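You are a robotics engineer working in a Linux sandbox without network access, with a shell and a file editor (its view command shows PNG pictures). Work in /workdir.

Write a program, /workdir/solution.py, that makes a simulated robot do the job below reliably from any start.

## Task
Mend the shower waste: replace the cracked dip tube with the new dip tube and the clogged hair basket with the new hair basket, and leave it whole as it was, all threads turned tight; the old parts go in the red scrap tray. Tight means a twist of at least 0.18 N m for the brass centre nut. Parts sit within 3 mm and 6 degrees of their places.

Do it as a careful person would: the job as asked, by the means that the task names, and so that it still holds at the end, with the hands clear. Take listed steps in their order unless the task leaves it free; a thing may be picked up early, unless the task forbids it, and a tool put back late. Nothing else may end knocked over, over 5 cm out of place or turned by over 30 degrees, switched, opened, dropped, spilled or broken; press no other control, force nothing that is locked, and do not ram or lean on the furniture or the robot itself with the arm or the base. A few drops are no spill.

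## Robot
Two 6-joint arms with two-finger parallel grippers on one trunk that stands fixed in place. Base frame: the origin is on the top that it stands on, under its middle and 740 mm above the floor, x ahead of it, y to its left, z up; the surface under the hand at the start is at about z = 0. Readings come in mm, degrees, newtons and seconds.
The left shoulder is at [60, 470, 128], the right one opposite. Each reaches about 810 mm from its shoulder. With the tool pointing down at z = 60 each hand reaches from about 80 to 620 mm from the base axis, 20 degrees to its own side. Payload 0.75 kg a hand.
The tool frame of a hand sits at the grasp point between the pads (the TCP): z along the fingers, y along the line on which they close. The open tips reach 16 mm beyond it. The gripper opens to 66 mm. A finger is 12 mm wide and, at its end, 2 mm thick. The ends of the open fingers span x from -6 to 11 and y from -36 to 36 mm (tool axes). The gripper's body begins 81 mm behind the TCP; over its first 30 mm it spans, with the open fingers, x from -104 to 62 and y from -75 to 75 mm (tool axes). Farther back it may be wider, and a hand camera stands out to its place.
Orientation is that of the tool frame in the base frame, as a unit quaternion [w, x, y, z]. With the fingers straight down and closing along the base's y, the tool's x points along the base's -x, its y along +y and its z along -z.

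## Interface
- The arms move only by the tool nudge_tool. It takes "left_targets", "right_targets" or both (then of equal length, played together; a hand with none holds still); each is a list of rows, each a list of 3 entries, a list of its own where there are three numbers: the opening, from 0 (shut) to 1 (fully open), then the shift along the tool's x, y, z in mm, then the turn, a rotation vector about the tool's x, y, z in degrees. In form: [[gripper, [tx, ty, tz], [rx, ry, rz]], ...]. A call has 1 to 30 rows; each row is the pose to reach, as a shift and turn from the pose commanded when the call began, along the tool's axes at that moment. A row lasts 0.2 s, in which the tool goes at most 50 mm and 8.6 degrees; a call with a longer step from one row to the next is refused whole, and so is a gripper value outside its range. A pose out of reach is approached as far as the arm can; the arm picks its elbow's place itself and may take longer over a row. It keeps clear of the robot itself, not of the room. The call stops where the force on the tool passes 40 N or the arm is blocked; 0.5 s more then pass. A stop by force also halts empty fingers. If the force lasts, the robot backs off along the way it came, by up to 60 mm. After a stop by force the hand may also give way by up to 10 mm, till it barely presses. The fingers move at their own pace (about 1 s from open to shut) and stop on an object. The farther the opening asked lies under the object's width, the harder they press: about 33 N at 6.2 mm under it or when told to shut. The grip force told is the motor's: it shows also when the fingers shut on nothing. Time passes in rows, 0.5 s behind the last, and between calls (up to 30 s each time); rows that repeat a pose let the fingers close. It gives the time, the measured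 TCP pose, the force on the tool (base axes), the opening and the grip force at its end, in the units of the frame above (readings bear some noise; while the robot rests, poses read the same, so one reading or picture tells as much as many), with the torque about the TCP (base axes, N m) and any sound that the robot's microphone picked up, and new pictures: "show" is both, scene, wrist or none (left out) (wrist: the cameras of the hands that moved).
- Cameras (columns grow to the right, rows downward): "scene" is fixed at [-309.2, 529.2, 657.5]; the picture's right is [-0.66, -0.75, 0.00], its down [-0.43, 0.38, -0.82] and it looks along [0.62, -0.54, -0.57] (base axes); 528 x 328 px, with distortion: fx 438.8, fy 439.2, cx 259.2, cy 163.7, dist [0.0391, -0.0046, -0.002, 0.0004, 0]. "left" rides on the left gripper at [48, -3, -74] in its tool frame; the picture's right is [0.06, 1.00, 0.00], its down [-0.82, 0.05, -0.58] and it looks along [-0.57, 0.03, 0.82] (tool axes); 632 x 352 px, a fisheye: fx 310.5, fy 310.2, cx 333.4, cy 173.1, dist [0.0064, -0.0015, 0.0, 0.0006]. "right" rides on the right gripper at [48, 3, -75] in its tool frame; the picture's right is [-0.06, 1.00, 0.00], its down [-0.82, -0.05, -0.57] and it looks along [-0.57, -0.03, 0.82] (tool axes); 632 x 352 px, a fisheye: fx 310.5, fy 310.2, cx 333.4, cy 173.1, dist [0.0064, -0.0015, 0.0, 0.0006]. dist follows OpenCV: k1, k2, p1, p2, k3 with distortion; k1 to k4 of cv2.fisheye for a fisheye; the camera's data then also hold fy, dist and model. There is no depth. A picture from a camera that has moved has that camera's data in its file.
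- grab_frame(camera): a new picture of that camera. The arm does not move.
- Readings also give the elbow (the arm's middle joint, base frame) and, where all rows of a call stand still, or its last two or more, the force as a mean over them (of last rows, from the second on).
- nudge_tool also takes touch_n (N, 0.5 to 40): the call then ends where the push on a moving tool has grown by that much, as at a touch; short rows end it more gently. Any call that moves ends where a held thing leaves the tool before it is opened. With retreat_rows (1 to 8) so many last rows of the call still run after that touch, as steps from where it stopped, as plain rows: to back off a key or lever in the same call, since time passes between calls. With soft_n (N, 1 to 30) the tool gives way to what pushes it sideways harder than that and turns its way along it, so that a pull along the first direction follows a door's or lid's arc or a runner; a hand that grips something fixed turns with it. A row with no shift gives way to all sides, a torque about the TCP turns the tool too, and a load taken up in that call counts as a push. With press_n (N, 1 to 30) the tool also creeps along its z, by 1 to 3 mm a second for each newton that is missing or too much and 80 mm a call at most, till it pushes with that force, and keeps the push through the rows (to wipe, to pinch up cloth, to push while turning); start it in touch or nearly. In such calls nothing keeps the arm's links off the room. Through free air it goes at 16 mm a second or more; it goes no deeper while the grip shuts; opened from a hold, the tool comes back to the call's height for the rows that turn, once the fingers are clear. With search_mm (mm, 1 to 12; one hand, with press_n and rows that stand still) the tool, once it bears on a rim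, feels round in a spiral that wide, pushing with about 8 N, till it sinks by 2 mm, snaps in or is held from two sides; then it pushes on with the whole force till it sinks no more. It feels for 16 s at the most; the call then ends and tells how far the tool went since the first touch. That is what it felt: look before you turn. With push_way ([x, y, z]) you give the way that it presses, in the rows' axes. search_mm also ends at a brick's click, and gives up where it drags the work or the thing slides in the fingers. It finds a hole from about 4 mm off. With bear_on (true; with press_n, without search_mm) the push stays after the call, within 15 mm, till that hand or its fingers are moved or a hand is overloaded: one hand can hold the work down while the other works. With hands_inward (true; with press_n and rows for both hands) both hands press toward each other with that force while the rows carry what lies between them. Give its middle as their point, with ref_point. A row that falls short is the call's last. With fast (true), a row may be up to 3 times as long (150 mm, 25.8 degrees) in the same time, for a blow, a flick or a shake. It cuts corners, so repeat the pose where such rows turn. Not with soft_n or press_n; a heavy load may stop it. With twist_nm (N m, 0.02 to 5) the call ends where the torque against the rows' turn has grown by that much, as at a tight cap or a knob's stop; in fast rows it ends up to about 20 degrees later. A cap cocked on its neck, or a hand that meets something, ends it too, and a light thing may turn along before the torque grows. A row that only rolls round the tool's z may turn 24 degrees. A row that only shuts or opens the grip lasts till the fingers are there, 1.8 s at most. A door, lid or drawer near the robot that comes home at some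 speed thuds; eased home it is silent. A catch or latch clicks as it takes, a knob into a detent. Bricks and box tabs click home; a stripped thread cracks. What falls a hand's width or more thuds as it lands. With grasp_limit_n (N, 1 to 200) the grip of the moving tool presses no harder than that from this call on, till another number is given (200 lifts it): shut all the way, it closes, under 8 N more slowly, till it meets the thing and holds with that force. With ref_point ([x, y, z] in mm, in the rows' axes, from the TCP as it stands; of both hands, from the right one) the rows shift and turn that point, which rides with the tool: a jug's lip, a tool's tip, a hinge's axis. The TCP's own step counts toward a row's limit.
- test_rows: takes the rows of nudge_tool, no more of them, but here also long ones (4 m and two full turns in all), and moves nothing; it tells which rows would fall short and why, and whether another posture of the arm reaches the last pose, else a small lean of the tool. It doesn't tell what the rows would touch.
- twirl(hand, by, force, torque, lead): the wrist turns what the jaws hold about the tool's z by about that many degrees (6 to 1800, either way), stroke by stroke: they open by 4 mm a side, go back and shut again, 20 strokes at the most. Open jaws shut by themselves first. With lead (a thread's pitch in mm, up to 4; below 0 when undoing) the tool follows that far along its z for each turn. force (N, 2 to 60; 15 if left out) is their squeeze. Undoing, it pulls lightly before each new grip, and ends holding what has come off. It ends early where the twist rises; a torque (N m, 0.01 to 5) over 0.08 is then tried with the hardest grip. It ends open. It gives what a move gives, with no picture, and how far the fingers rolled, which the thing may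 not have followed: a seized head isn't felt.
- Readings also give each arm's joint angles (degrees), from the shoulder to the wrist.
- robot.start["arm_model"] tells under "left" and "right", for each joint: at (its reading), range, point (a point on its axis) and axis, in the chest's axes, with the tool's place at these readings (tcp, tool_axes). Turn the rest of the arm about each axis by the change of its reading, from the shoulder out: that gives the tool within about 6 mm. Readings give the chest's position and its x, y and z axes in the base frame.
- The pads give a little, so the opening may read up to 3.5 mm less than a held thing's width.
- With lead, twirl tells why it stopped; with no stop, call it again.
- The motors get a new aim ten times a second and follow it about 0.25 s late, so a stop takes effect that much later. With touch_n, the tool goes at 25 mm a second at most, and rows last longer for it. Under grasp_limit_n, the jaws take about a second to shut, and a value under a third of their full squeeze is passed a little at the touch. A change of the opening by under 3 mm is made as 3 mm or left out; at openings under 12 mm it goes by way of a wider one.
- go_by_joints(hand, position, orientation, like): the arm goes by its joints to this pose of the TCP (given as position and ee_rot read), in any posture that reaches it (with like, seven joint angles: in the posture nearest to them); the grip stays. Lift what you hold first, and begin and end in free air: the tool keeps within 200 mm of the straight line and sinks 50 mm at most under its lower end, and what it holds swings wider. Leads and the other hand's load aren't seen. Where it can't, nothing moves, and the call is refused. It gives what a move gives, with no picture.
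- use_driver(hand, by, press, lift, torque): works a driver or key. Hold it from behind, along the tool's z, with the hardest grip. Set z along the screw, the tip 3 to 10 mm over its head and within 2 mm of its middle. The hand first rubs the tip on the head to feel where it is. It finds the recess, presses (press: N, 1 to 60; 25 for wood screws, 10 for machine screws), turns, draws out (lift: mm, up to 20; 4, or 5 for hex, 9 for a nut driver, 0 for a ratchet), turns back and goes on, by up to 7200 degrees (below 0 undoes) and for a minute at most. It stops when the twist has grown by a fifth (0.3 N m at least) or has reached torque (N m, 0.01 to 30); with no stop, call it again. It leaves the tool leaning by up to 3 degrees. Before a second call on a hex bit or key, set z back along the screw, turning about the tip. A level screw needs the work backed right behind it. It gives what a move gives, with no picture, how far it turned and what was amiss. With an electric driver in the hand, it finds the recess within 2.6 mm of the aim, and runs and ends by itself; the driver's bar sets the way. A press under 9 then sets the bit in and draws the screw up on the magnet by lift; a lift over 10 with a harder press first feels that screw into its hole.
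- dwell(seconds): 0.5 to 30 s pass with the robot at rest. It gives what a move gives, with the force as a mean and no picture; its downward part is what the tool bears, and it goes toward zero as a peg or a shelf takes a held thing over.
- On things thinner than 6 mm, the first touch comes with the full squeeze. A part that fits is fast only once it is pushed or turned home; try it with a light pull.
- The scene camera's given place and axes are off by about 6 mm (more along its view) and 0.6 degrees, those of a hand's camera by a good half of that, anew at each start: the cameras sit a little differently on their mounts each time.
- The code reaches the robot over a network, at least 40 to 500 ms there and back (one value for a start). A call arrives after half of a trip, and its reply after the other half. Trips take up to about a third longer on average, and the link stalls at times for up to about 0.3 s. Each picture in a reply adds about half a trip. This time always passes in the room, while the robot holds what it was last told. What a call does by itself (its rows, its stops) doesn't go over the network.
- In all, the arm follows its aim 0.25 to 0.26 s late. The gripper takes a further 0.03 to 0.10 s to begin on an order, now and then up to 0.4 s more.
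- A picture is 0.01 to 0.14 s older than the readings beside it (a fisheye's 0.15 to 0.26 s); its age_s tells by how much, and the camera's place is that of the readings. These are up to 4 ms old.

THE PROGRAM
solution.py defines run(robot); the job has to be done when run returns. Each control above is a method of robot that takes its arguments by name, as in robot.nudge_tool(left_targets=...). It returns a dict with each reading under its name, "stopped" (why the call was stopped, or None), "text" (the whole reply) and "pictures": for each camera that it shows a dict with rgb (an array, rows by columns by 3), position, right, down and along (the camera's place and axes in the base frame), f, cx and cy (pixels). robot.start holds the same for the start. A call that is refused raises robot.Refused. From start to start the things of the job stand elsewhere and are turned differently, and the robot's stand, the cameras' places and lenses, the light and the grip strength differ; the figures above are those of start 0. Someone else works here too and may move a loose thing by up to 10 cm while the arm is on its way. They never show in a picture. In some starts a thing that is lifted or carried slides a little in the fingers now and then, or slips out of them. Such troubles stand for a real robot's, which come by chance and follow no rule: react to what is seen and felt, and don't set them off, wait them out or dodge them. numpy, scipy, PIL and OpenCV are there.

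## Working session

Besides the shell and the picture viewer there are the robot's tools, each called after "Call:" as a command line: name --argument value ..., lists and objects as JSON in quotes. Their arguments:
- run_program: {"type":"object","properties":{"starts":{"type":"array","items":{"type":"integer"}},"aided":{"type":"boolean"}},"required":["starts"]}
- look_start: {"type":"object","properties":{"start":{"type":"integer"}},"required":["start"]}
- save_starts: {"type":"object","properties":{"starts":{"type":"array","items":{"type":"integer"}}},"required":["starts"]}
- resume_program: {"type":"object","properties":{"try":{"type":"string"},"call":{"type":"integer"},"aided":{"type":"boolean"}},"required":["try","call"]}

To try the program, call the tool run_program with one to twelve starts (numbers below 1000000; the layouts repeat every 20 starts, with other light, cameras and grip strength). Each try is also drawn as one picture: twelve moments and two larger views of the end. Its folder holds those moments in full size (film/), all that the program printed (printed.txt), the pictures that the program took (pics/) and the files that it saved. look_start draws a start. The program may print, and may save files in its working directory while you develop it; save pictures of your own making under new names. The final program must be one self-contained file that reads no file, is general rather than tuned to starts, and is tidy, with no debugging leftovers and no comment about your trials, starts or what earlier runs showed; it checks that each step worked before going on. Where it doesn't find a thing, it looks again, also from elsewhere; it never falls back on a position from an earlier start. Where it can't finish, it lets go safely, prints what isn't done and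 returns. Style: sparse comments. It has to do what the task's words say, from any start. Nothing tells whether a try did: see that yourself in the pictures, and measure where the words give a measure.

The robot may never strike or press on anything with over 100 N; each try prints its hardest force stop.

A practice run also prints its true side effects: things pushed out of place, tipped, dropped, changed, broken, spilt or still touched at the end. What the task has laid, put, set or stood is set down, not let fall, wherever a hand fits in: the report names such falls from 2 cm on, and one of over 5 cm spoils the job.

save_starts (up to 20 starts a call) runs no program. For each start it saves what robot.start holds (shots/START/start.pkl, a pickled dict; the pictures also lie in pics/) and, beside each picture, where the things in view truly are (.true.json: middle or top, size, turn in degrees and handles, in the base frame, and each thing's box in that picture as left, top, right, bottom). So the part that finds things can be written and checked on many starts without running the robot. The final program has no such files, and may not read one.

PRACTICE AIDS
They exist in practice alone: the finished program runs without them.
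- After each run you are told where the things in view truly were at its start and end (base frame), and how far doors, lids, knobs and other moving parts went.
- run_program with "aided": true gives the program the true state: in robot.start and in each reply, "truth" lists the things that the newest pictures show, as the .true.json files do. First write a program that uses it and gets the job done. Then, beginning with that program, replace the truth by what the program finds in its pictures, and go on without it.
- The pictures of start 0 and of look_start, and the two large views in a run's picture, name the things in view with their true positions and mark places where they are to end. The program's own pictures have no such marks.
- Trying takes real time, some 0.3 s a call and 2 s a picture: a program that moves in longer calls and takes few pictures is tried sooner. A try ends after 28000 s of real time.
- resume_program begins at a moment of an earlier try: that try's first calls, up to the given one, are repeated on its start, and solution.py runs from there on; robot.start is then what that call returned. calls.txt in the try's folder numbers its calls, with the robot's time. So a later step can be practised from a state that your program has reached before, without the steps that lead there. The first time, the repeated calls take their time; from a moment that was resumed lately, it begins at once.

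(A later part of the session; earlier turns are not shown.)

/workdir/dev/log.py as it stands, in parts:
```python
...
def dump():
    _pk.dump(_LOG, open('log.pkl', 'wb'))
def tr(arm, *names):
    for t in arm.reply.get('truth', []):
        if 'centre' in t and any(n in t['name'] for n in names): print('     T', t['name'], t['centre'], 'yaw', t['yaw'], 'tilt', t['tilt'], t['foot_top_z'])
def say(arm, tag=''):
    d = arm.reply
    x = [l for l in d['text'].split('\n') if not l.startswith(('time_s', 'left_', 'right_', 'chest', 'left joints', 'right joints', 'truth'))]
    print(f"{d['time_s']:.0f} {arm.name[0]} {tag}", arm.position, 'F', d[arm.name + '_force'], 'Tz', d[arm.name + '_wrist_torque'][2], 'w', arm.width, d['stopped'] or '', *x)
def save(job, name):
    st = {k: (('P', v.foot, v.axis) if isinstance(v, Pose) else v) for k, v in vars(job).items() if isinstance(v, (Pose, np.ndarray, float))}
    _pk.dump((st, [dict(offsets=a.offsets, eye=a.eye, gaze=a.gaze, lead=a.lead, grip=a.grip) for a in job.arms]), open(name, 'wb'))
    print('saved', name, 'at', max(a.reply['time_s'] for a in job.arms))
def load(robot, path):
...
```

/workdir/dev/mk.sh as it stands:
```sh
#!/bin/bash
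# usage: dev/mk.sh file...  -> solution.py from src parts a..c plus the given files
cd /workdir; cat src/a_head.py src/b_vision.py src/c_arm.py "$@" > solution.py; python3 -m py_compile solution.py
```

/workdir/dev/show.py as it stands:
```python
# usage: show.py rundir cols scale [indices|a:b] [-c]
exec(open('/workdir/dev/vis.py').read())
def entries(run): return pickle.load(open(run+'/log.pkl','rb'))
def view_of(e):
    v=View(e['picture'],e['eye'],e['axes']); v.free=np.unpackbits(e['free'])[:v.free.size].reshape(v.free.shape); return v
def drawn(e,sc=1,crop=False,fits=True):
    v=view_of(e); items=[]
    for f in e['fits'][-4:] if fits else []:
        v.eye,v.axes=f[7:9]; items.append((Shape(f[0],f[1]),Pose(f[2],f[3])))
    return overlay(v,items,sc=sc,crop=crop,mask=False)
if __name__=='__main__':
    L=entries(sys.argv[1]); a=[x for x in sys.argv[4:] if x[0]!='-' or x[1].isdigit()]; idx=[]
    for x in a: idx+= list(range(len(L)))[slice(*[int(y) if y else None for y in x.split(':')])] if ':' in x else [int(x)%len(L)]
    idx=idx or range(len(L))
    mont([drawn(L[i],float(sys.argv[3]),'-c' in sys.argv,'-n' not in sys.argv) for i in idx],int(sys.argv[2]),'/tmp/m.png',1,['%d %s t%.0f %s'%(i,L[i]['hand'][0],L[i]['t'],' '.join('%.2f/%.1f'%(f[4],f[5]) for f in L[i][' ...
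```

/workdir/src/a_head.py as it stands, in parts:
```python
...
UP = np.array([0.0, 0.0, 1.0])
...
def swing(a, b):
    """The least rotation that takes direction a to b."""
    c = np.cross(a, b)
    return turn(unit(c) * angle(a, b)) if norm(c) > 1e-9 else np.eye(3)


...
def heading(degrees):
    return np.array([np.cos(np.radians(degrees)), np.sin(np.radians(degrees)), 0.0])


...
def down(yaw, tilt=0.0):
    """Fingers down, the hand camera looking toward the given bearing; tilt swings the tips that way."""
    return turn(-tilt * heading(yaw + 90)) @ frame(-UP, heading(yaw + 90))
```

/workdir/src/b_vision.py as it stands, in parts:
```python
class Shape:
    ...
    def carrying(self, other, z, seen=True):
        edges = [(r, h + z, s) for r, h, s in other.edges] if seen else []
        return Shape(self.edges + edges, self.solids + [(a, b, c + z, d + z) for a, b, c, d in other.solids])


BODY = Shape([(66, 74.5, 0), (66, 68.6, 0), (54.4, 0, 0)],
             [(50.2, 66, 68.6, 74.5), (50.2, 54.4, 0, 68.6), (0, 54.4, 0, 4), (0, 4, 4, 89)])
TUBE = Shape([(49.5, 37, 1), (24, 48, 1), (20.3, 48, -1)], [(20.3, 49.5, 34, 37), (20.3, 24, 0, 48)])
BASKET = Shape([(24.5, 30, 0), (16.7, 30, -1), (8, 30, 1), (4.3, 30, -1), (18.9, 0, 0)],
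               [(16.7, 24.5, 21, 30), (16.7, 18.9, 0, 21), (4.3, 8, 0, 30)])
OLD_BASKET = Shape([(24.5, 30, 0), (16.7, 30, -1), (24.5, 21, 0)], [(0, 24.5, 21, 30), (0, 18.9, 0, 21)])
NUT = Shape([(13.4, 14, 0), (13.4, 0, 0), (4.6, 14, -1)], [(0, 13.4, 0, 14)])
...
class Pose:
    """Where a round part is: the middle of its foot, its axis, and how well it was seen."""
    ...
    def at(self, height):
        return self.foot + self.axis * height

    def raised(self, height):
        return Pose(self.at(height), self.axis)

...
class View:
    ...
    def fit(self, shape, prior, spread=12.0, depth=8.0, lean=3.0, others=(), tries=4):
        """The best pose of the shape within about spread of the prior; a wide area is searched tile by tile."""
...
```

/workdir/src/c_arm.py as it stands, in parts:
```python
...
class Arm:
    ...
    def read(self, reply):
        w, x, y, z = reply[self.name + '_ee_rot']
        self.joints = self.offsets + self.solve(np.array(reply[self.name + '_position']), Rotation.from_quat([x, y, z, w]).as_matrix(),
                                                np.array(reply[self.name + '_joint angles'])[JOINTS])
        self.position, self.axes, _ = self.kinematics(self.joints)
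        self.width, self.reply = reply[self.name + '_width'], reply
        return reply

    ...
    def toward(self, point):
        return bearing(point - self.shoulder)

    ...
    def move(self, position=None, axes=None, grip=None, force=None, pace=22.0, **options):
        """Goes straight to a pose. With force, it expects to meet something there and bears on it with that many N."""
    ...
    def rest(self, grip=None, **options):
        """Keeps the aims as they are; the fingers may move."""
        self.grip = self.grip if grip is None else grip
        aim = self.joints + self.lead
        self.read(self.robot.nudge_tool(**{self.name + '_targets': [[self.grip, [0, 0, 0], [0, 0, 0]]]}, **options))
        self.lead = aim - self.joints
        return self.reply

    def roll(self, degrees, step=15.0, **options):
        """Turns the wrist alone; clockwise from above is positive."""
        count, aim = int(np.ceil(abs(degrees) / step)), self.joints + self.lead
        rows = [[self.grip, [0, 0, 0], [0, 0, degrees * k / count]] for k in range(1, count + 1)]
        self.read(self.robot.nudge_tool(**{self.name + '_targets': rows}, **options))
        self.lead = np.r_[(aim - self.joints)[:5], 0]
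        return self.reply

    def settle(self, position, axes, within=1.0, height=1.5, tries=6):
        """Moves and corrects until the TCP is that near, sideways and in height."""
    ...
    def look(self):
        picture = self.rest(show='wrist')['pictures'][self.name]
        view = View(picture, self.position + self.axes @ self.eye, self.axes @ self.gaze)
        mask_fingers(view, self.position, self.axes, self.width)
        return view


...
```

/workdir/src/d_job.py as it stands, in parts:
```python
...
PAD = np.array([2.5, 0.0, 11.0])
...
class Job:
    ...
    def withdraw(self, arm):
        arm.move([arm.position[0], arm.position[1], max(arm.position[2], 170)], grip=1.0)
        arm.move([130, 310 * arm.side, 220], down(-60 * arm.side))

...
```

View /workdir/runs/015_start0/film.png

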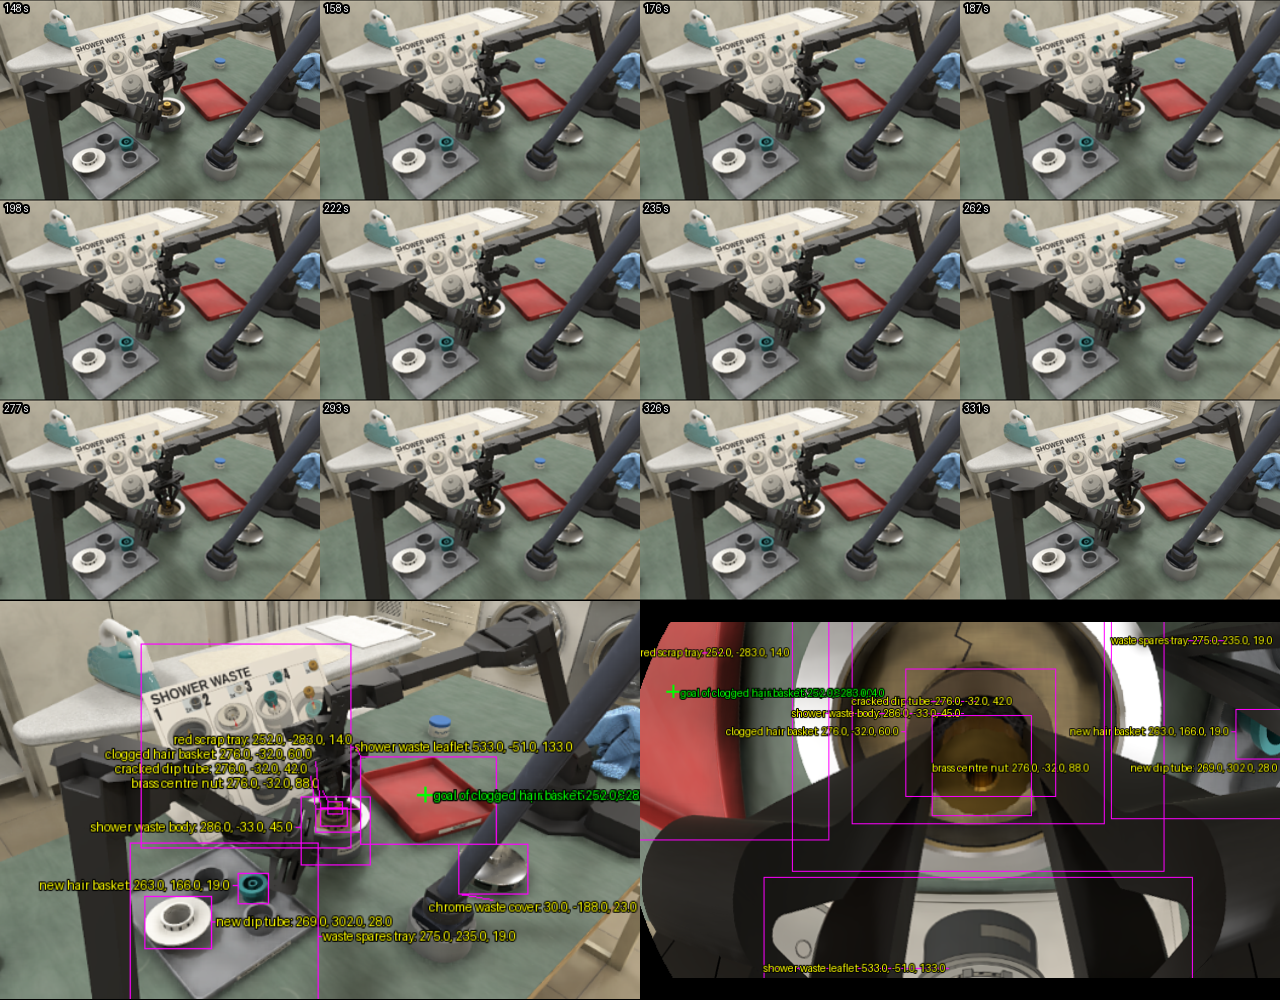

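```bash
cd /workdir && cat runs/015_start0/calls.txt | cut -c1-170 | sed -n '1,5p;60,110p'; cat dev/mont.py dev/cam.py | head -80; ls runs/012_start0 runs/012_start0/pics | head -40
```

```text
1 2.1 s nudge_tool
2 3.1 s nudge_tool
3 5.7 s nudge_tool
4 6.7 s nudge_tool
5 9.5 s nudge_tool
60 136.6 s nudge_tool
61 139.5 s nudge_tool
62 141.3 s nudge_tool
63 142.3 s nudge_tool
64 144.3 s nudge_tool
65 148.1 s nudge_tool
66 149.1 s nudge_tool
67 150.7 s nudge_tool
68 151.7 s nudge_tool
69 157.8 s nudge_tool
70 158.8 s nudge_tool
71 160.0 s nudge_tool
72 161.2 s nudge_tool
73 162.2 s nudge_tool
74 163.2 s nudge_tool
75 164.7 s nudge_tool
76 165.7 s nudge_tool
77 166.8 s nudge_tool
78 167.8 s nudge_tool
79 168.8 s nudge_tool
80 169.8 s nudge_tool
81 170.8 s nudge_tool
82 171.8 s nudge_tool
83 173.4 s nudge_tool
84 174.4 s nudge_tool
85 175.5 s nudge_tool
86 176.5 s nudge_tool
87 177.6 s nudge_tool
88 178.6 s nudge_tool
89 179.6 s nudge_tool
90 180.6 s nudge_tool
91 181.7 s nudge_tool
92 182.8 s nudge_tool
93 185.1 s nudge_tool
94 187.2 s nudge_tool
95 189.2 s nudge_tool
96 190.2 s nudge_tool
97 191.6 s nudge_tool
98 194.0 s nudge_tool
99 195.6 s nudge_tool
100 197.6 s nudge_tool
101 198.6 s nudge_tool
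102 200.0 s nudge_tool
103 202.4 s nudge_tool
104 203.6 s nudge_tool
105 205.6 s nudge_tool
106 206.6 s nudge_tool
107 208.0 s nudge_tool
108 210.4 s nudge_tool
109 212.0 s nudge_tool
110 213.4 s nudge_tool
import sys, pickle, numpy as np, cv2
def mont(ims, cols, out, scale=1.0, labels=None):
    ims=[cv2.resize(i,None,fx=scale,fy=scale,interpolation=cv2.INTER_CUBIC if scale>1 else cv2.INTER_AREA) if scale!=1 else i.copy() for i in ims]
    h=max(i.shape[0] for i in ims); w=max(i.shape[1] for i in ims)
    rows=(len(ims)+cols-1)//cols
    W=np.zeros((rows*h,cols*w,3),np.uint8)
    for k,i in enumerate(ims):
        i=np.ascontiguousarray(i)
        if labels: cv2.putText(i,str(labels[k]),(3,14),0,0.5,(255,255,0),1)
        W[k//cols*h:k//cols*h+i.shape[0],k%cols*w:k%cols*w+i.shape[1]]=i
    cv2.imwrite(out,W[...,::-1])
if __name__=='__main__':
    L=pickle.load(open(sys.argv[1]+'/log.pkl','rb'))
    cols=int(sys.argv[2]); sc=float(sys.argv[3]); tags=sys.argv[4:]
    S=[(t,d) for t,d in L if not tags or any(t==g or (g.endswith('*') and t.startswith(g[:-1])) for g in tags)]
    mont([list(d['pictures'].values())[0]['rgb'][::-1,::-1] if 'scene' not in d['pictures'] else d['pictures']['scene']['rgb'] for t,d in S],cols,'/tmp/m.png',sc,[t for t,d in S])
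import numpy as np, cv2
class Cam:
    def __init__(s, p):
        s.rgb = p['rgb']; s.o = np.array(p['position'], float)
        R = np.array([p['right'], p['down'], p['along']], float).T
        u, _, v = np.linalg.svd(R); s.R = u @ v
        s.f = np.array([p['f'], p.get('fy', p['f'])]); s.c = np.array([p['cx'], p['cy']])
        s.k = np.array(p['dist'], float); s.fish = p['model'] == 'fisheye'
    def pix(s, Q):
        Q = np.asarray(Q, float)
        if s.fish:
            r = np.maximum(np.hypot(Q[..., 0], Q[..., 1]), 1e-9); t = np.arctan2(r, Q[..., 2]); t2 = t * t; k = s.k
            return Q[..., :2] * (t * (1 + t2 * (k[0] + t2 * (k[1] + t2 * (k[2] + t2 * k[3])))) / r)[..., None] * s.f + s.c
        x, y = Q[..., 0] / Q[..., 2], Q[..., 1] / Q[..., 2]; r2 = x * x + y * y; k = s.k
        g = 1 + r2 * (k[0] + r2 * (k[1] + r2 * k[4]))
        return np.stack([x * g + 2 * k[2] * x * y + k[3] * (r2 + 2 * x * x), y * g + k[2] * (r2 + 2 * y * y) + 2 * k[3] * x * y], -1) * s.f + s.c
    def proj(s, P): return s.pix((np.asarray(P, float) - s.o) @ s.R)
    def rayc(s, uv):
        m = (np.asarray(uv, float) - s.c) / s.f
        td = np.maximum(np.linalg.norm(m, axis=-1), 1e-9); t = td.copy(); k = s.k
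        for _ in range(5):
            t2 = t * t; t = td / (1 + t2 * (k[0] + t2 * (k[1] + t2 * (k[2] + t2 * k[3]))))
        return np.concatenate([m * (np.sin(t) / td)[..., None], np.cos(t)[..., None]], -1)
def circ(c, r, z, n=90):
    a = np.linspace(0, 2 * np.pi, n, endpoint=False)
    return np.stack([c[0] + r * np.cos(a), c[1] + r * np.sin(a), np.full(n, z)], -1)
def draw(im, uv, col=(255, 0, 255), sc=1, dots=False):
    p = np.round(((uv + .5) * sc - .5) * 16).astype(np.int32)
    if dots:
        for q in p: cv2.circle(im, (int(q[0]), int(q[1])), 14, col, -1, cv2.LINE_AA, 4)
    else: cv2.polylines(im, [p], True, col, 1, cv2.LINE_AA, 4)
runs/012_start0:
calls.txt
film
film.png
log.pkl
pics
printed.txt
solution.py

runs/012_start0/pics:
000_left.json
000_left.png
000_right.json
000_right.png
000_scene.json
000_scene.png
002_left.json
002_left.png
004_left.json
004_left.png
007_left.json
007_left.png
010_left.json
010_left.png
012_right.json
012_right.png
015_right.json
015_right.png
017_right.json
017_right.png
020_right.json
020_right.png
022_left.json
022_left.png
025_left.json
025_left.png
027_left.json
027_left.png
030_left.json
030_left.png
```

```bash
cd /workdir && cat > dev/e13.py <<'EOF'


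def run(robot):
    job = load(robot, '/workdir/runs/013_start0/s1.pkl')
    try:
        L, R = job.arms
        L.lead = np.zeros(6); L.grip = 0
        L.move(L.position - 40 * L.axes[:, 2]); L.move(L.position + [-40, 60, 110], down(-30)); job.withdraw(L); R.read(L.reply)
        spot = job.waste.at(76 + 18.5); spot[:2] = [283, -34.5]
        for k in range(16):
            R.rest(.55); R.roll(120, 22)
            if k % 3 == 0: R.settle(spot + UP * (5.4 + k * 0.4), R.axes, 1, 1)
            R.look(); tr(R, 'nut')
            R.rest(0.0); R.roll(-120); say(R)
        R.rest(.55); R.look(); tr(R, 'nut', 'body')
    finally:
        dump()
EOF
dev/mk.sh src/d_job.py dev/log.py dev/e13.py
```

```text
(no output)
```

Call:
resume_program --try "015_start0" --call 186 --aided true

```text
start 0: the program ran to its end; ended at 493 s after 97 calls; force stops 0; side effects: none; picture: runs/016_start0/film.png
truly, at the start (base frame, mm): shower waste body middle [285.0, -32.0, 45.0], turned -95.0 degrees; new dip tube middle [269.0, 302.0, 28.0], turned -171.0 degrees; new hair basket middle [263.0, 166.0, 19.0], turned -88.0 degrees; chrome waste cover middle [275.0, -31.0, 90.0], turned -95.0 degrees; cracked dip tube middle [275.0, -31.0, 42.0], turned -95.0 degrees; red scrap tray top [252.0, -283.0, 4.0], turned -108.0 degrees; waste spares tray middle [275.0, 235.0, 19.0], turned -90.0 degrees; red scrap tray middle [252.0, -283.0, 14.0], turned -108.0 degrees; shower waste leaflet middle [533.0, -51.0, 133.0], turned -90.0 degrees
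truly, at the end (base frame, mm): shower waste body middle [283.0, -32.0, 45.0], turned -92.0 degrees; new dip tube middle [269.0, 302.0, 28.0], turned -171.0 degrees; new hair basket middle [263.0, 166.0, 19.0], turned -88.0 degrees; brass centre nut middle [273.0, -32.0, 91.0], turned 141.0 degrees; chrome waste cover middle [30.0, -188.0, 23.0], turned -96.0 degrees; cracked dip tube middle [273.0, -32.0, 42.0], turned -92.0 degrees; clogged hair basket middle [273.0, -32.0, 60.0], turned -92.0 degrees; red scrap tray top [252.0, -283.0, 4.0], turned -108.0 degrees; shower waste leaflet middle [533.0, -51.0, 133.0], turned -90.0 degrees; red scrap tray middle [252.0, -283.0, 14.0], turned -108.0 degrees; waste spares tray middle [275.0, 235.0, 19.0], turned -90.0 degrees; thread tape reel middle [412.0, 557.0, 23.0], turned -90.0 degrees; thread tape reel middle [410.0, 560.0, 8.0], turned -90.0 degrees
     T brass centre nut [276.0, -32.0, 88.0] yaw 18.0 tilt 0 [81.0, 95.0]
353 r  [284.  -34.1 100.5] F [-1.3, -1.5, -0.1] Tz -0.07 w 25.5 
     T brass centre nut [274.0, -33.0, 89.0] yaw 140.0 tilt 0 [82.0, 96.0]
361 r  [282.6 -34.2  99.9] F [-3.3, -3.7, 0.7] Tz -0.03 w 25.2 
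     T brass centre nut [274.0, -33.0, 89.0] yaw -100.0 tilt 0 [82.0, 96.0]
370 r  [281.4 -34.1 100. ] F [-3.7, -5.3, 0.4] Tz -0.07 w 25.2 
     T brass centre nut [274.0, -33.0, 90.0] yaw 20.0 tilt 0 [83.0, 97.0]
380 r  [281.9 -35.5 101.6] F [2.2, 6.8, -0.6] Tz -0.09 w 25.2 
     T brass centre nut [272.0, -34.0, 90.0] yaw 140.0 tilt 0 [83.0, 97.0]
389 r  [280.5 -35.7 102.5] F [-0.6, 2.2, 0.1] Tz -0.05 w 25.2 
     T brass centre nut [272.0, -34.0, 91.0] yaw -100.0 tilt 0 [84.0, 98.0]
397 r  [280.1 -36.1 103.4] F [-0.1, 1.2, -0.5] Tz -0.02 w 25.2 
     T brass centre nut [272.0, -35.0, 91.0] yaw 21.0 tilt 0 [84.0, 98.0]
406 r  [279.2 -34.4 103.6] F [-4.8, -7.0, 2.6] Tz -0.02 w 25.2 
     T brass centre nut [273.0, -33.0, 91.0] yaw 141.0 tilt 0 [84.0, 98.0]
415 r  [280.5 -33.7 103.1] F [-2.8, -4.8, 0.3] Tz 0.01 w 25.2 
     T brass centre nut [273.0, -33.0, 91.0] yaw -99.0 tilt 0 [84.0, 98.0]
424 r  [280.7 -33.7 103.1] F [-1.8, -3.6, 2.4] Tz 0.01 w 25.2 
     T brass centre nut [273.0, -33.0, 91.0] yaw 22.0 tilt 0 [84.0, 98.0]
435 r  [280.8 -34.2 104.1] F [-1.4, -1.8, 1.3] Tz 0.02 w 25.2 
     T brass centre nut [273.0, -33.0, 91.0] yaw 141.0 tilt 0 [84.0, 98.0]
443 r  [281.2 -34.2 103.5] F [-1.1, -0.1, 1.1] Tz 0.01 w 25.2 
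     T brass centre nut [273.0, -33.0, 91.0] yaw -99.0 tilt 0 [84.0, 98.0]
451 r  [282.4 -34.2 102.3] F [1.6, 3.0, 0.1] Tz 0.02 w 25.2 
     T brass centre nut [273.0, -33.0, 91.0] yaw 22.0 tilt 0 [84.0, 98.0]
462 r  [280.4 -33.6 106.5] F [-2.7, -5.4, 5.7] Tz -0.01 w 25.2 
     T brass centre nut [273.0, -32.0, 91.0] yaw 142.0 tilt 0 [84.0, 98.0]
470 r  [280.8 -33.7 106.5] F [-1.9, -4.2, 2.9] Tz -0.04 w 25.2 
     T brass centre nut [273.0, -32.0, 91.0] yaw -97.0 tilt 0 [84.0, 98.0]
479 r  [280.8 -32.9 106.5] F [-1.8, -3.3, 3.8] Tz -0.01 w 25.2 
     T brass centre nut [274.0, -32.0, 91.0] yaw 22.0 tilt 0 [84.0, 98.0]
490 r  [283.4 -33.5 107.1] F [0.6, 1.8, 2.4] Tz -0.03 w 25.2 
     T shower waste body [283.0, -32.0, 45.0] yaw -92.0 tilt 0 [0.0, 89.0]
     T brass centre nut [273.0, -32.0, 91.0] yaw 141.0 tilt 0 [84.0, 98.0]
```

```bash
cd /workdir && cat > dev/e14.py <<'EOF'


def run(robot):
    job = load(robot, '/workdir/runs/013_start0/s1.pkl')
    try:
        L, R = job.arms
        L.lead = R.lead = np.zeros(6); R.grip = .55
        def held(shape, guess):
            p = R.look().fit(shape, guess, 5, 4, 4); print('  held', (p.foot - R.position) @ R.axes, p.axis @ R.axes * 57, 'score %.2f %.2f' % (p.score, p.seen)); return p
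        axes = down(0)
        FULL = BODY.carrying(TUBE, 18, False).carrying(OLD_BASKET, 45)
        R.move(job.waste.at(140) + [-15, 0, 0], axes, grip=1)
        v = R.look(); w = v.fit(FULL.carrying(NUT, 84, False), job.waste, 10, 6, 1.5); n = v.fit(NUT, w.raised(80), 3, 8, 1.5); print(w.foot, w.score, n.foot, n.score)
        spot = w.at(84 + 18.5)
        R.settle(spot + 15 * UP, axes); R.settle(spot, axes); R.rest(0); say(R, 'nut'); held(NUT, w.raised(84))
        R.move(R.position + 12 * UP, axes); say(R, 'up'); held(NUT, w.raised(96)); tr(R, 'nut', 'body')
        R.move(R.position + 40 * UP, axes); held(NUT, Pose(R.position - 18.5 * UP))
        R.move([120, -120, 150], axes); R.move([120, -120, 35], axes); held(NUT, Pose(R.position - 18.5 * UP))
        for z in (25, 21, 19, 17):
            R.move([120, -120, z], axes); say(R, z)
        R.look(); tr(R, 'nut')
        R.rest(1); R.move([105, -120, 60], axes); p = R.look().fit(NUT, Pose([120, -120, 0])); print(p.foot, p.score); tr(R, 'nut')
        R.move([120, -120, 150], axes)
        R.move(w.at(125) + [-15, 0, 0], axes)
        w = R.look().fit(FULL, w, 10, 6, 1.5); print(w.foot, w.score)
        spot = w.at(45 + 27.5) - axes @ PAD
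        R.settle(spot + 15 * UP, axes); R.settle(spot, axes); R.look(); R.rest(0); say(R, 'basket'); held(OLD_BASKET, w.raised(45))
        spot = R.position
        for h in (4, 8, 14):
            R.move(spot + h * UP, axes); say(R, h); R.look(); tr(R, 'body', 'clogged', 'cracked')
        save(job, 's2.pkl')
    finally:
        dump()
EOF
dev/mk.sh src/d_job.py dev/log.py dev/e14.py
```

```text
(no output)
```

Call:
resume_program --try "016_start0" --call 283 --aided true

```text
start 0: the program ran to its end; ended at 557 s after 42 calls; force stops 0; side effects: sw basket old is still touched; picture: runs/017_start0/film.png
truly, at the start (base frame, mm): shower waste body middle [285.0, -32.0, 45.0], turned -95.0 degrees; new dip tube middle [269.0, 302.0, 28.0], turned -171.0 degrees; new hair basket middle [263.0, 166.0, 19.0], turned -88.0 degrees; chrome waste cover middle [275.0, -31.0, 90.0], turned -95.0 degrees; cracked dip tube middle [275.0, -31.0, 42.0], turned -95.0 degrees; red scrap tray top [252.0, -283.0, 4.0], turned -108.0 degrees; waste spares tray middle [275.0, 235.0, 19.0], turned -90.0 degrees; red scrap tray middle [252.0, -283.0, 14.0], turned -108.0 degrees; shower waste leaflet middle [533.0, -51.0, 133.0], turned -90.0 degrees
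truly, at the end (base frame, mm): shower waste body middle [283.0, -32.0, 45.0], turned -92.0 degrees; new dip tube middle [269.0, 302.0, 28.0], turned -171.0 degrees; new hair basket middle [263.0, 166.0, 19.0], turned -88.0 degrees; brass centre nut middle [114.0, -120.0, 7.0], turned 140.0 degrees; chrome waste cover middle [30.0, -188.0, 23.0], turned -96.0 degrees; cracked dip tube middle [273.0, -32.0, 42.0], turned -92.0 degrees; clogged hair basket middle [274.0, -32.0, 76.0], turned -92.0 degrees; red scrap tray top [252.0, -283.0, 4.0], turned -108.0 degrees; shower waste leaflet middle [533.0, -51.0, 133.0], turned -90.0 degrees; red scrap tray middle [252.0, -283.0, 14.0], turned -108.0 degrees; waste spares tray middle [275.0, 235.0, 19.0], turned -90.0 degrees; thread tape reel middle [412.0, 557.0, 23.0], turned -90.0 degrees; thread tape reel middle [410.0, 560.0, 8.0], turned -90.0 degrees
[281.4 -33.   -0.1] 0.7801363057500879 [281.5 -33.6  83.5] 0.5653725416132909
507 r nut [280.7 -33.1 100.7] F [-2.3, -5.3, 0.0] Tz -0.01 w 25.5 
  held [-1.9 -0.3 18.1] [  2.6  -0.5 -56.9] score 0.44 0.72
510 r up [280.8 -32.6 110.3] F [-0.5, 0.6, -3.4] Tz 0.0 w 25.5 
  held [-1.4 -0.4 17.7] [  2.   -0.9 -57. ] score 0.47 0.71
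     T shower waste body [283.0, -32.0, 45.0] yaw -92.0 tilt 0 [0.0, 89.0]
     T brass centre nut [273.0, -32.0, 102.0] yaw 141.0 tilt 0 [94.0, 109.0]
  held [-2.1 -0.3 18.7] [  2.3   0.1 -57. ] score 0.48 0.72
  held [-2.2 -0.4 18.8] [  2.6   0.4 -56.9] score 0.49 0.72
522 r 25 [ 119.1 -120.1   23.2] F [-0.1, 1.2, 1.3] Tz -0.03 w 25.5 
523 r 21 [ 120.5 -120.2   19.8] F [0.0, 0.5, 1.5] Tz -0.02 w 25.5 
525 r 19 [ 120.9 -120.8   17.4] F [-0.6, -2.4, 7.4] Tz -0.03 w 25.5 
526 r 17 [ 120.9 -120.7   17.4] F [-0.5, -4.5, 4.9] Tz 0.03 w 25.5 
     T brass centre nut [114.0, -120.0, 7.0] yaw 141.0 tilt 0 [0.0, 14.0]
[ 122.9 -120.7   -0.8] 0.6297115217665337
     T brass centre nut [114.0, -120.0, 7.0] yaw 140.0 tilt 0 [0.0, 14.0]
[281.2 -33.   -0. ] 0.7820371360174346
548 r basket [283.3 -33.   84. ] F [2.3, 4.4, -1.4] Tz -0.02 w 47.8 
  held [ 2.7 -0.4 38.2] [ -0.2   0.4 -57. ] score 0.66 0.88
551 r 4 [283.2 -33.3  86.4] F [0.0, -0.7, -3.6] Tz 0.0 w 47.8 
     T shower waste body [283.0, -32.0, 45.0] yaw -92.0 tilt 0 [0.0, 89.0]
     T cracked dip tube [273.0, -32.0, 42.0] yaw -92.0 tilt 0 [18.0, 66.0]
     T clogged hair basket [273.0, -32.0, 63.0] yaw -92.0 tilt 0 [48.0, 78.0]
553 r 8 [283.1 -33.4  92.2] F [0.5, 0.9, -3.7] Tz -0.01 w 47.8 
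     T shower waste body [283.0, -32.0, 45.0] yaw -92.0 tilt 0 [0.0, 89.0]
     T cracked dip tube [273.0, -32.0, 42.0] yaw -92.0 tilt 0 [18.0, 66.0]
     T clogged hair basket [273.0, -32.0, 69.0] yaw -92.0 tilt 0 [54.0, 84.0]
556 r 14 [284.1 -33.2  99.4] F [-0.4, 0.3, -3.6] Tz 0.02 w 47.8 
     T shower waste body [283.0, -32.0, 45.0] yaw -92.0 tilt 0 [0.0, 89.0]
     T cracked dip tube [273.0, -32.0, 42.0] yaw -92.0 tilt 0 [18.0, 66.0]
     T clogged hair basket [274.0, -32.0, 76.0] yaw -92.0 tilt 1 [61.0, 92.0]
saved s2.pkl at 556.9
```

```bash
cd /workdir && python3 dev/show.py runs/017_start0 3 0.8 0 1 2 4 6 7 8 9 12
```

```text
(no output)
```

View /tmp/m.png

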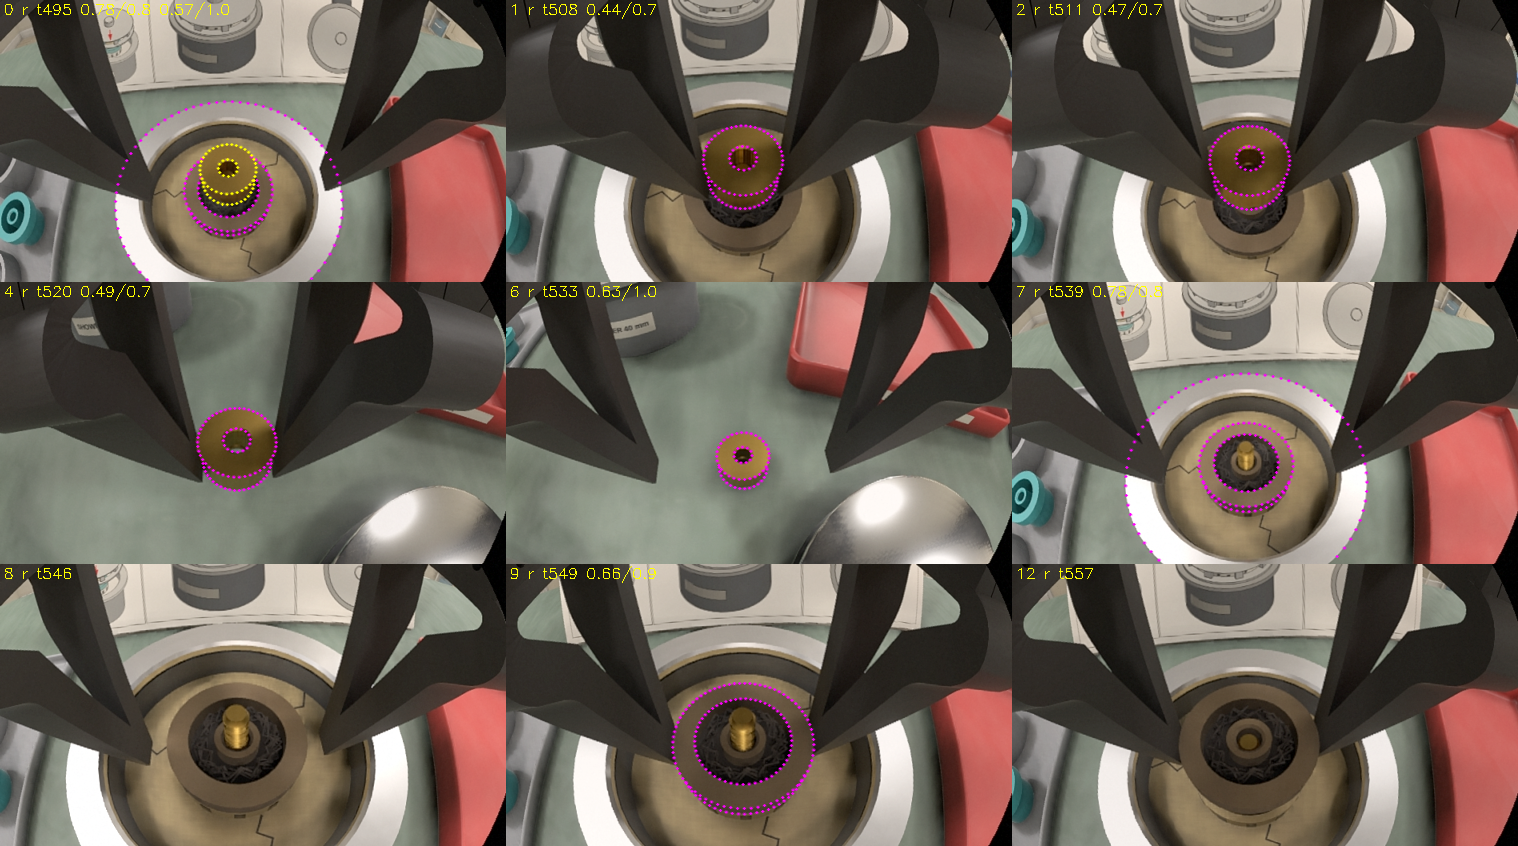

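```bash
cd /workdir && cat > dev/e15.py <<'EOF'


def run(robot):
    job = load(robot, '/workdir/runs/017_start0/s2.pkl')
    try:
        L, R = job.arms
        def held(shape, guess):
            p = R.look().fit(shape, guess, 5, 4, 4); print('  held', (p.foot - R.position) @ R.axes, p.axis @ R.axes * 57, 'score %.2f %.2f' % (p.score, p.seen)); return p
        axes = down(0); spot = R.position
        for h in (15, 32, 60):
            R.move(spot + h * UP, axes); say(R, h)
        held(OLD_BASKET, Pose(R.position - 38.5 * UP)); tr(R, 'body', 'clogged', 'cracked')
        at = np.array([260, -285, 0]) - 55 * heading(-108 + 180)
        R.move(at + 160 * UP, axes); R.move(at + 55 * UP, axes)
        for z in (46, 43, 41):
            R.move(at + z * UP, axes); say(R, z)
        R.rest(1); R.move(at + 150 * UP, axes); R.look(); tr(R, 'clogged')
        FULL = BODY.carrying(TUBE, 18)
        R.move(job.waste.at(125) + [-15, 0, 0], axes)
        w = R.look().fit(FULL, job.waste, 10, 6, 1.5); print(w.foot, w.score)
        spot = w.at(18 + 44) - axes @ PAD
        R.settle(spot + 25 * UP, axes); R.settle(spot, axes); R.look(); R.rest(0); say(R, 'tube'); held(TUBE, w.raised(18))
        spot = R.position
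        for h in (3, 6, 10):
            R.move(spot + h * UP, axes); say(R, h); R.look(); tr(R, 'body', 'cracked')
        save(job, 's3.pkl')
    finally:
        dump()
EOF
dev/mk.sh src/d_job.py dev/log.py dev/e15.py
```

```text
(no output)
```

Call:
resume_program --try "017_start0" --call 325 --aided true

```text
start 0: the program ran to its end; ended at 608 s after 30 calls; force stops 0; side effects: sw tube old is still touched; picture: runs/018_start0/film.png
truly, at the start (base frame, mm): shower waste body middle [285.0, -32.0, 45.0], turned -95.0 degrees; new dip tube middle [269.0, 302.0, 28.0], turned -171.0 degrees; new hair basket middle [263.0, 166.0, 19.0], turned -88.0 degrees; chrome waste cover middle [275.0, -31.0, 90.0], turned -95.0 degrees; cracked dip tube middle [275.0, -31.0, 42.0], turned -95.0 degrees; red scrap tray top [252.0, -283.0, 4.0], turned -108.0 degrees; waste spares tray middle [275.0, 235.0, 19.0], turned -90.0 degrees; red scrap tray middle [252.0, -283.0, 14.0], turned -108.0 degrees; shower waste leaflet middle [533.0, -51.0, 133.0], turned -90.0 degrees
truly, at the end (base frame, mm): shower waste body middle [283.0, -32.0, 45.0], turned -92.0 degrees; new dip tube middle [269.0, 302.0, 28.0], turned -171.0 degrees; new hair basket middle [263.0, 166.0, 19.0], turned -88.0 degrees; brass centre nut middle [114.0, -120.0, 7.0], turned 140.0 degrees; chrome waste cover middle [30.0, -188.0, 23.0], turned -96.0 degrees; cracked dip tube middle [274.0, -31.0, 53.0], turned -92.0 degrees; clogged hair basket middle [233.0, -336.0, 19.0], turned -101.0 degrees; red scrap tray top [252.0, -283.0, 4.0], turned -108.0 degrees; shower waste leaflet middle [533.0, -51.0, 133.0], turned -90.0 degrees; red scrap tray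 middle [252.0, -283.0, 14.0], turned -108.0 degrees; waste spares tray middle [275.0, 235.0, 19.0], turned -90.0 degrees; thread tape reel middle [412.0, 557.0, 23.0], turned -90.0 degrees; thread tape reel middle [410.0, 560.0, 8.0], turned -90.0 degrees
558 r 15 [284.1 -32.5 116.4] F [0.1, 0.0, -4.3] Tz 0.0 w 47.6 
560 r 32 [284.2 -31.7 133.1] F [0.0, 0.8, -4.8] Tz 0.01 w 47.6 
562 r 60 [284.3 -33.3 160.9] F [0.7, 0.5, -4.1] Tz -0.03 w 47.1 
  held [ 2.2 -0.3 38.7] [  0.6   0.2 -57. ] score 0.68 0.88
     T shower waste body [283.0, -32.0, 45.0] yaw -92.0 tilt 0 [0.0, 89.0]
     T cracked dip tube [273.0, -32.0, 42.0] yaw -92.0 tilt 0 [18.0, 66.0]
     T clogged hair basket [274.0, -32.0, 138.0] yaw -100.0 tilt 0 [122.0, 153.0]
571 r 46 [ 242.1 -337.7   45.8] F [1.5, 0.4, 2.1] Tz 0.0 w 47.1 
572 r 43 [ 242.2 -337.7   42. ] F [0.9, 0.3, 2.3] Tz 0.0 w 47.1 
574 r 41 [ 242.7 -337.4   41.7] F [-0.9, -1.3, 8.6] Tz -0.01 w 47.1 
     T clogged hair basket [233.0, -336.0, 19.0] yaw -101.0 tilt 0 [4.0, 34.0]
[281.  -32.7  -0.3] 0.5655095706438095
598 r tube [283.8 -32.   72.7] F [-1.3, -0.8, 0.8] Tz 0.0 w 47.8 
  held [ 3.  -0.4 54.7] [ -0.4   0.3 -57. ] score 0.49 0.71
601 r 3 [283.7 -32.4  74. ] F [0.7, 0.8, -1.7] Tz -0.03 w 47.8 
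     T shower waste body [283.0, -32.0, 45.0] yaw -92.0 tilt 0 [0.0, 89.0]
     T cracked dip tube [274.0, -31.0, 44.0] yaw -92.0 tilt 0 [20.0, 68.0]
604 r 6 [283.9 -32.3  77.8] F [1.2, -0.4, -4.2] Tz 0.01 w 47.8 
     T shower waste body [283.0, -32.0, 45.0] yaw -92.0 tilt 0 [0.0, 89.0]
     T cracked dip tube [274.0, -31.0, 48.0] yaw -92.0 tilt 0 [24.0, 72.0]
606 r 10 [284.3 -32.   82.4] F [0.9, -0.7, -3.8] Tz -0.04 w 47.8 
     T shower waste body [283.0, -32.0, 45.0] yaw -92.0 tilt 0 [0.0, 89.0]
     T cracked dip tube [274.0, -31.0, 52.0] yaw -92.0 tilt 0 [28.0, 77.0]
saved s3.pkl at 607.3
```

```bash
cd /workdir && cat > dev/e16.py <<'EOF'


def run(robot):
    job = load(robot, '/workdir/runs/018_start0/s3.pkl')
    try:
        L, R = job.arms
        L.lead = np.zeros(6)
        def held(A, shape, guess, v=None):
            p = (v or A.look()).fit(shape, guess, 5, 4, 4); print('  held', (p.foot - A.position) @ A.axes, p.axis @ A.axes * 57, 'score %.2f %.2f' % (p.score, p.seen)); return p
        axes = down(0); spot = R.position
        for h in (15, 32, 80):
            R.move(spot + h * UP, axes); say(R, h)
        held(R, TUBE, Pose(R.position - 55 * UP)); tr(R, 'body', 'cracked')
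        at = np.array([260, -285, 0]) + 45 * heading(-108 + 180)
        R.move(at + 160 * UP, axes); R.move(at + 70 * UP, axes)
        for z in (62, 59, 57):
            R.move(at + z * UP, axes); say(R, z)
        R.rest(1); R.move(at + 150 * UP, axes); R.look(); tr(R, 'cracked', 'clogged')
        job.withdraw(R); L.read(R.reply)
        t = Pose([277, 301, 4]); axes = down(-30)
        L.move(t.at(110) + 15 * axes[:, 0], axes, grip=1)
        t = L.look().fit(TUBE, t, 15, 6, 3); print(t.foot, t.axis * 57, t.score); tr(L, 'new dip')
        spot = t.at(44) - axes @ PAD
        L.settle(spot + 20 * UP, axes); L.settle(spot, axes); L.rest(0); say(L, 'tube'); held(L, TUBE, t)
        L.move(spot + 110 * UP, axes); p = held(L, TUBE, Pose(L.position + L.axes @ [2.5, 0, 55])); tr(L, 'new dip')
        hf, ha = (p.foot - L.position) @ L.axes, p.axis @ L.axes
        w = job.waste; axes = down(L.toward(w.foot))
        L.move(w.at(105) - axes @ hf, axes)
        for h in (70, 48, 48):
            v = L.look(); p = held(L, TUBE, Pose(L.position + L.axes @ hf, L.axes @ ha), v)
            hf, ha = (p.foot - L.position) @ L.axes, p.axis @ L.axes
            w = v.fit(BODY, w, 8, 4, 1.5, [(TUBE, p)]); print('body', w.foot, w.axis * 57, w.score, w.seen, 'rel', p.foot - w.foot); tr(L, 'body', 'new dip')
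            w = Pose(w.foot)
            axes = swing(axes @ ha, UP) @ axes
            L.settle(w.at(h) - axes @ hf, axes, .6); say(L, h)
        save(job, 's4.pkl')
        for h in (42, 38, 30, 22, 18, 16):
            L.move(w.at(h) - axes @ hf, axes); print('foot', L.position + L.axes @ hf - w.foot, end=' '); say(L, h)
        L.look(); tr(L, 'body', 'new dip')
        save(job, 's5.pkl')
    finally:
        dump()
EOF
dev/mk.sh src/d_job.py dev/log.py dev/e16.py
```

```text
(no output)
```

Call:
resume_program --try "018_start0" --call 355 --aided true

```text
start 0: the program ran to its end; ended at 680 s after 42 calls; force stops 0; side effects: sw tube is still touched; picture: runs/019_start0/film.png
truly, at the start (base frame, mm): shower waste body middle [285.0, -32.0, 45.0], turned -95.0 degrees; new dip tube middle [269.0, 302.0, 28.0], turned -171.0 degrees; new hair basket middle [263.0, 166.0, 19.0], turned -88.0 degrees; chrome waste cover middle [275.0, -31.0, 90.0], turned -95.0 degrees; cracked dip tube middle [275.0, -31.0, 42.0], turned -95.0 degrees; red scrap tray top [252.0, -283.0, 4.0], turned -108.0 degrees; waste spares tray middle [275.0, 235.0, 19.0], turned -90.0 degrees; red scrap tray middle [252.0, -283.0, 14.0], turned -108.0 degrees; shower waste leaflet middle [533.0, -51.0, 133.0], turned -90.0 degrees
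truly, at the end (base frame, mm): shower waste body middle [283.0, -32.0, 45.0], turned -92.0 degrees; new dip tube middle [274.0, -31.0, 42.0], turned 156.0 degrees; new hair basket middle [263.0, 166.0, 19.0], turned -88.0 degrees; brass centre nut middle [114.0, -120.0, 7.0], turned 140.0 degrees; chrome waste cover middle [30.0, -188.0, 23.0], turned -96.0 degrees; cracked dip tube middle [264.0, -242.0, 28.0], turned -92.0 degrees; clogged hair basket middle [234.0, -336.0, 19.0], turned -92.0 degrees; red scrap tray top [252.0, -283.0, 4.0], turned -108.0 degrees; shower waste leaflet middle [533.0, -51.0, 133.0], turned -90.0 degrees; red scrap tray middle [252.0, -283.0, 14.0], turned -108.0 degrees; waste spares tray middle [275.0, 235.0, 19.0], turned -90.0 degrees; tap grease tub middle [430.0, -560.0, 20.0], turned -110.0 degrees
 0.8, 1.6] Tz 0.02 w 47.8 
622 r 59 [ 273.9 -242.7   58.2] F [1.2, 1.9, 0.9] Tz 0.01 w 47.8 
623 r 57 [ 273.6 -242.9   57.5] F [-0.4, -1.8, 8.4] Tz -0.01 w 47.8 
     T cracked dip tube [264.0, -242.0, 28.0] yaw -92.0 tilt 0 [4.0, 52.0]
     T clogged hair basket [234.0, -336.0, 19.0] yaw -92.0 tilt 0 [4.0, 34.0]
[275.7 301.7   3.5] [-0.2 -0.3 57. ] 0.6746584984322552
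     T new dip tube [269.0, 302.0, 28.0] yaw -171.0 tilt 0 [4.0, 52.0]
646 l tube [277.2 299.7  58.6] F [-0.2, -0.4, 6.8] Tz 0.01 w 47.3 
  held [ 1.6  0.7 55.4] [  0.1  -0.6 -57. ] score 0.60 0.73
  held [ 1.6  0.6 55.4] [  0.2  -0.5 -57. ] score 0.55 0.73
     T new dip tube [269.0, 302.0, 135.0] yaw -171.0 tilt 0 [111.0, 160.0]
  held [ 1.1  0.4 55.4] [ -0.   -0.3 -57. ] score 0.62 0.72
body [281.4 -33.2   0.2] [-0.  0. 57.] 0.0 0.0 rel [ 0.7 -1.2 99.5]
     T shower waste body [283.0, -32.0, 45.0] yaw -92.0 tilt 0 [0.0, 89.0]
     T new dip tube [275.0, -33.0, 125.0] yaw 156.0 tilt 1 [100.0, 150.0]
660 l 70 [281.9 -34.6 126.2] F [4.8, -11.6, 0.8] Tz 0.01 w 46.5 
  held [ 1.1  0.3 55.5] [ -0.1  -0.2 -57. ] score 0.61 0.73
body [281.2 -32.8  -0.5] [-0.1 -0.  57. ] 0.7575635961891688 0.4383561643835616 rel [ 0.5 -1.  71.3]
     T shower waste body [283.0, -32.0, 45.0] yaw -92.0 tilt 0 [0.0, 89.0]
     T new dip tube [274.0, -32.0, 96.0] yaw 156.0 tilt 0 [72.0, 120.0]
666 l 48 [281.8 -33.3 102.3] F [-2.8, 4.6, -0.8] Tz 0.0 w 46.5 
  held [ 0.7  0.4 55.4] [  0.4  -0.4 -57. ] score 0.55 0.73
body [281.6 -32.7  -0.4] [-0.2 -0.2 57. ] 0.8600849861081752 0.47333333333333333 rel [ 0.2  0.1 47.3]
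     T shower waste body [283.0, -32.0, 45.0] yaw -92.0 tilt 0 [0.0, 89.0]
     T new dip tube [273.0, -31.0, 72.0] yaw 156.0 tilt 0 [48.0, 96.0]
670 l 48 [282.3 -33.3 102.7] F [-4.0, 7.5, -2.1] Tz 0.02 w 46.5 
saved s4.pkl at 670.0
foot [ 0.5 -0.4 41.3] 672 l 42 [282.6 -33.8  96.3] F [1.8, -3.8, 1.4] Tz -0.02 w 46.5 
foot [-0.1 -0.3 37. ] 673 l 38 [281.8 -33.9  92. ] F [1.9, -2.3, 2.2] Tz 0.01 w 46.5 
foot [-0.4  0.7 29. ] 674 l 30 [281.6 -33.   83.9] F [1.4, -1.4, 2.1] Tz 0.01 w 46.5 
foot [-1.1  1.3 20.2] 676 l 22 [281.1 -32.9  75.2] F [1.0, -4.0, 2.5] Tz -0.05 w 46.5 
foot [-0.1 -0.1 17.8] 677 l 18 [282.  -33.8  72.8] F [4.0, -9.5, 2.8] Tz 0.01 w 46.5 
foot [ 0.3 -0.1 17.6] 678 l 16 [282.2 -33.7  72.6] F [3.5, -10.0, 4.5] Tz 0.02 w 46.5 
     T shower waste body [283.0, -32.0, 45.0] yaw -92.0 tilt 0 [0.0, 89.0]
     T new dip tube [274.0, -31.0, 42.0] yaw 156.0 tilt 0 [18.0, 67.0]
saved s5.pkl at 679.5
```

```bash
cd /workdir && cat > dev/e17.py <<'EOF'


def run(robot):
    job = load(robot, '/workdir/runs/019_start0/s5.pkl')
    try:
        L, R = job.arms
        def held(A, shape, guess, v=None):
            p = (v or A.look()).fit(shape, guess, 5, 4, 4); print('  held', (p.foot - A.position) @ A.axes, p.axis @ A.axes * 57, 'score %.2f %.2f' % (p.score, p.seen)); return p
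        axes = L.axes; w = job.waste
        L.rest(1); L.move(w.at(130), axes); FULL = BODY.carrying(TUBE, 18)
        w = L.look().fit(FULL, w); print(w.foot, w.score); tr(L, 'new dip', 'body')
        t = Pose([270, 165, 4]); axes = down(-40)
        L.move(t.at(150), axes); L.move(t.at(90) + 15 * axes[:, 0], axes, grip=1)
        t = L.look().fit(BASKET, t, 15, 6, 3); print(t.foot, t.axis * 57, t.score); tr(L, 'new hair')
        spot = t.at(27.5) - axes @ PAD
        L.settle(spot + 20 * UP, axes); L.settle(spot, axes); L.rest(0); say(L, 'basket'); held(L, BASKET, t)
        L.move(spot + 110 * UP, axes); p = held(L, BASKET, Pose(L.position + L.axes @ [2.5, 0, 38.5])); tr(L, 'new hair')
        hf, ha = (p.foot - L.position) @ L.axes, p.axis @ L.axes
        axes = down(L.toward(w.foot))
        L.move(w.at(110) - axes @ hf, axes)
        for h in (94, 94):
            v = L.look(); p = held(L, BASKET, Pose(L.position + L.axes @ hf, L.axes @ ha), v)
            hf, ha = (p.foot - L.position) @ L.axes, p.axis @ L.axes
            w = v.fit(FULL, w, 8, 4, 1.5, [(BASKET, p)]); print('body', w.foot, w.axis * 57, w.score, w.seen, 'rel', p.foot - w.foot); tr(L, 'body', 'new hair')
            w = Pose(w.foot)
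            axes = swing(axes @ ha, UP) @ axes
            L.settle(w.at(h) - axes @ hf, axes, .6); say(L, h)
        save(job, 's6.pkl')
        for h in (90, 86, 80, 65, 50, 45, 43):
            L.move(w.at(h) - axes @ hf, axes); print('foot', L.position + L.axes @ hf - w.foot, end=' '); say(L, h)
            if (L.position + L.axes @ hf - w.foot)[2] > h + 3: break
        L.look(); tr(L, 'body', 'new hair')
        save(job, 's7.pkl')
    finally:
        dump()
EOF
dev/mk.sh src/d_job.py dev/log.py dev/e17.py;  python3 dev/show.py runs/019_start0 3 0.8 
```

```text
(no output)
```

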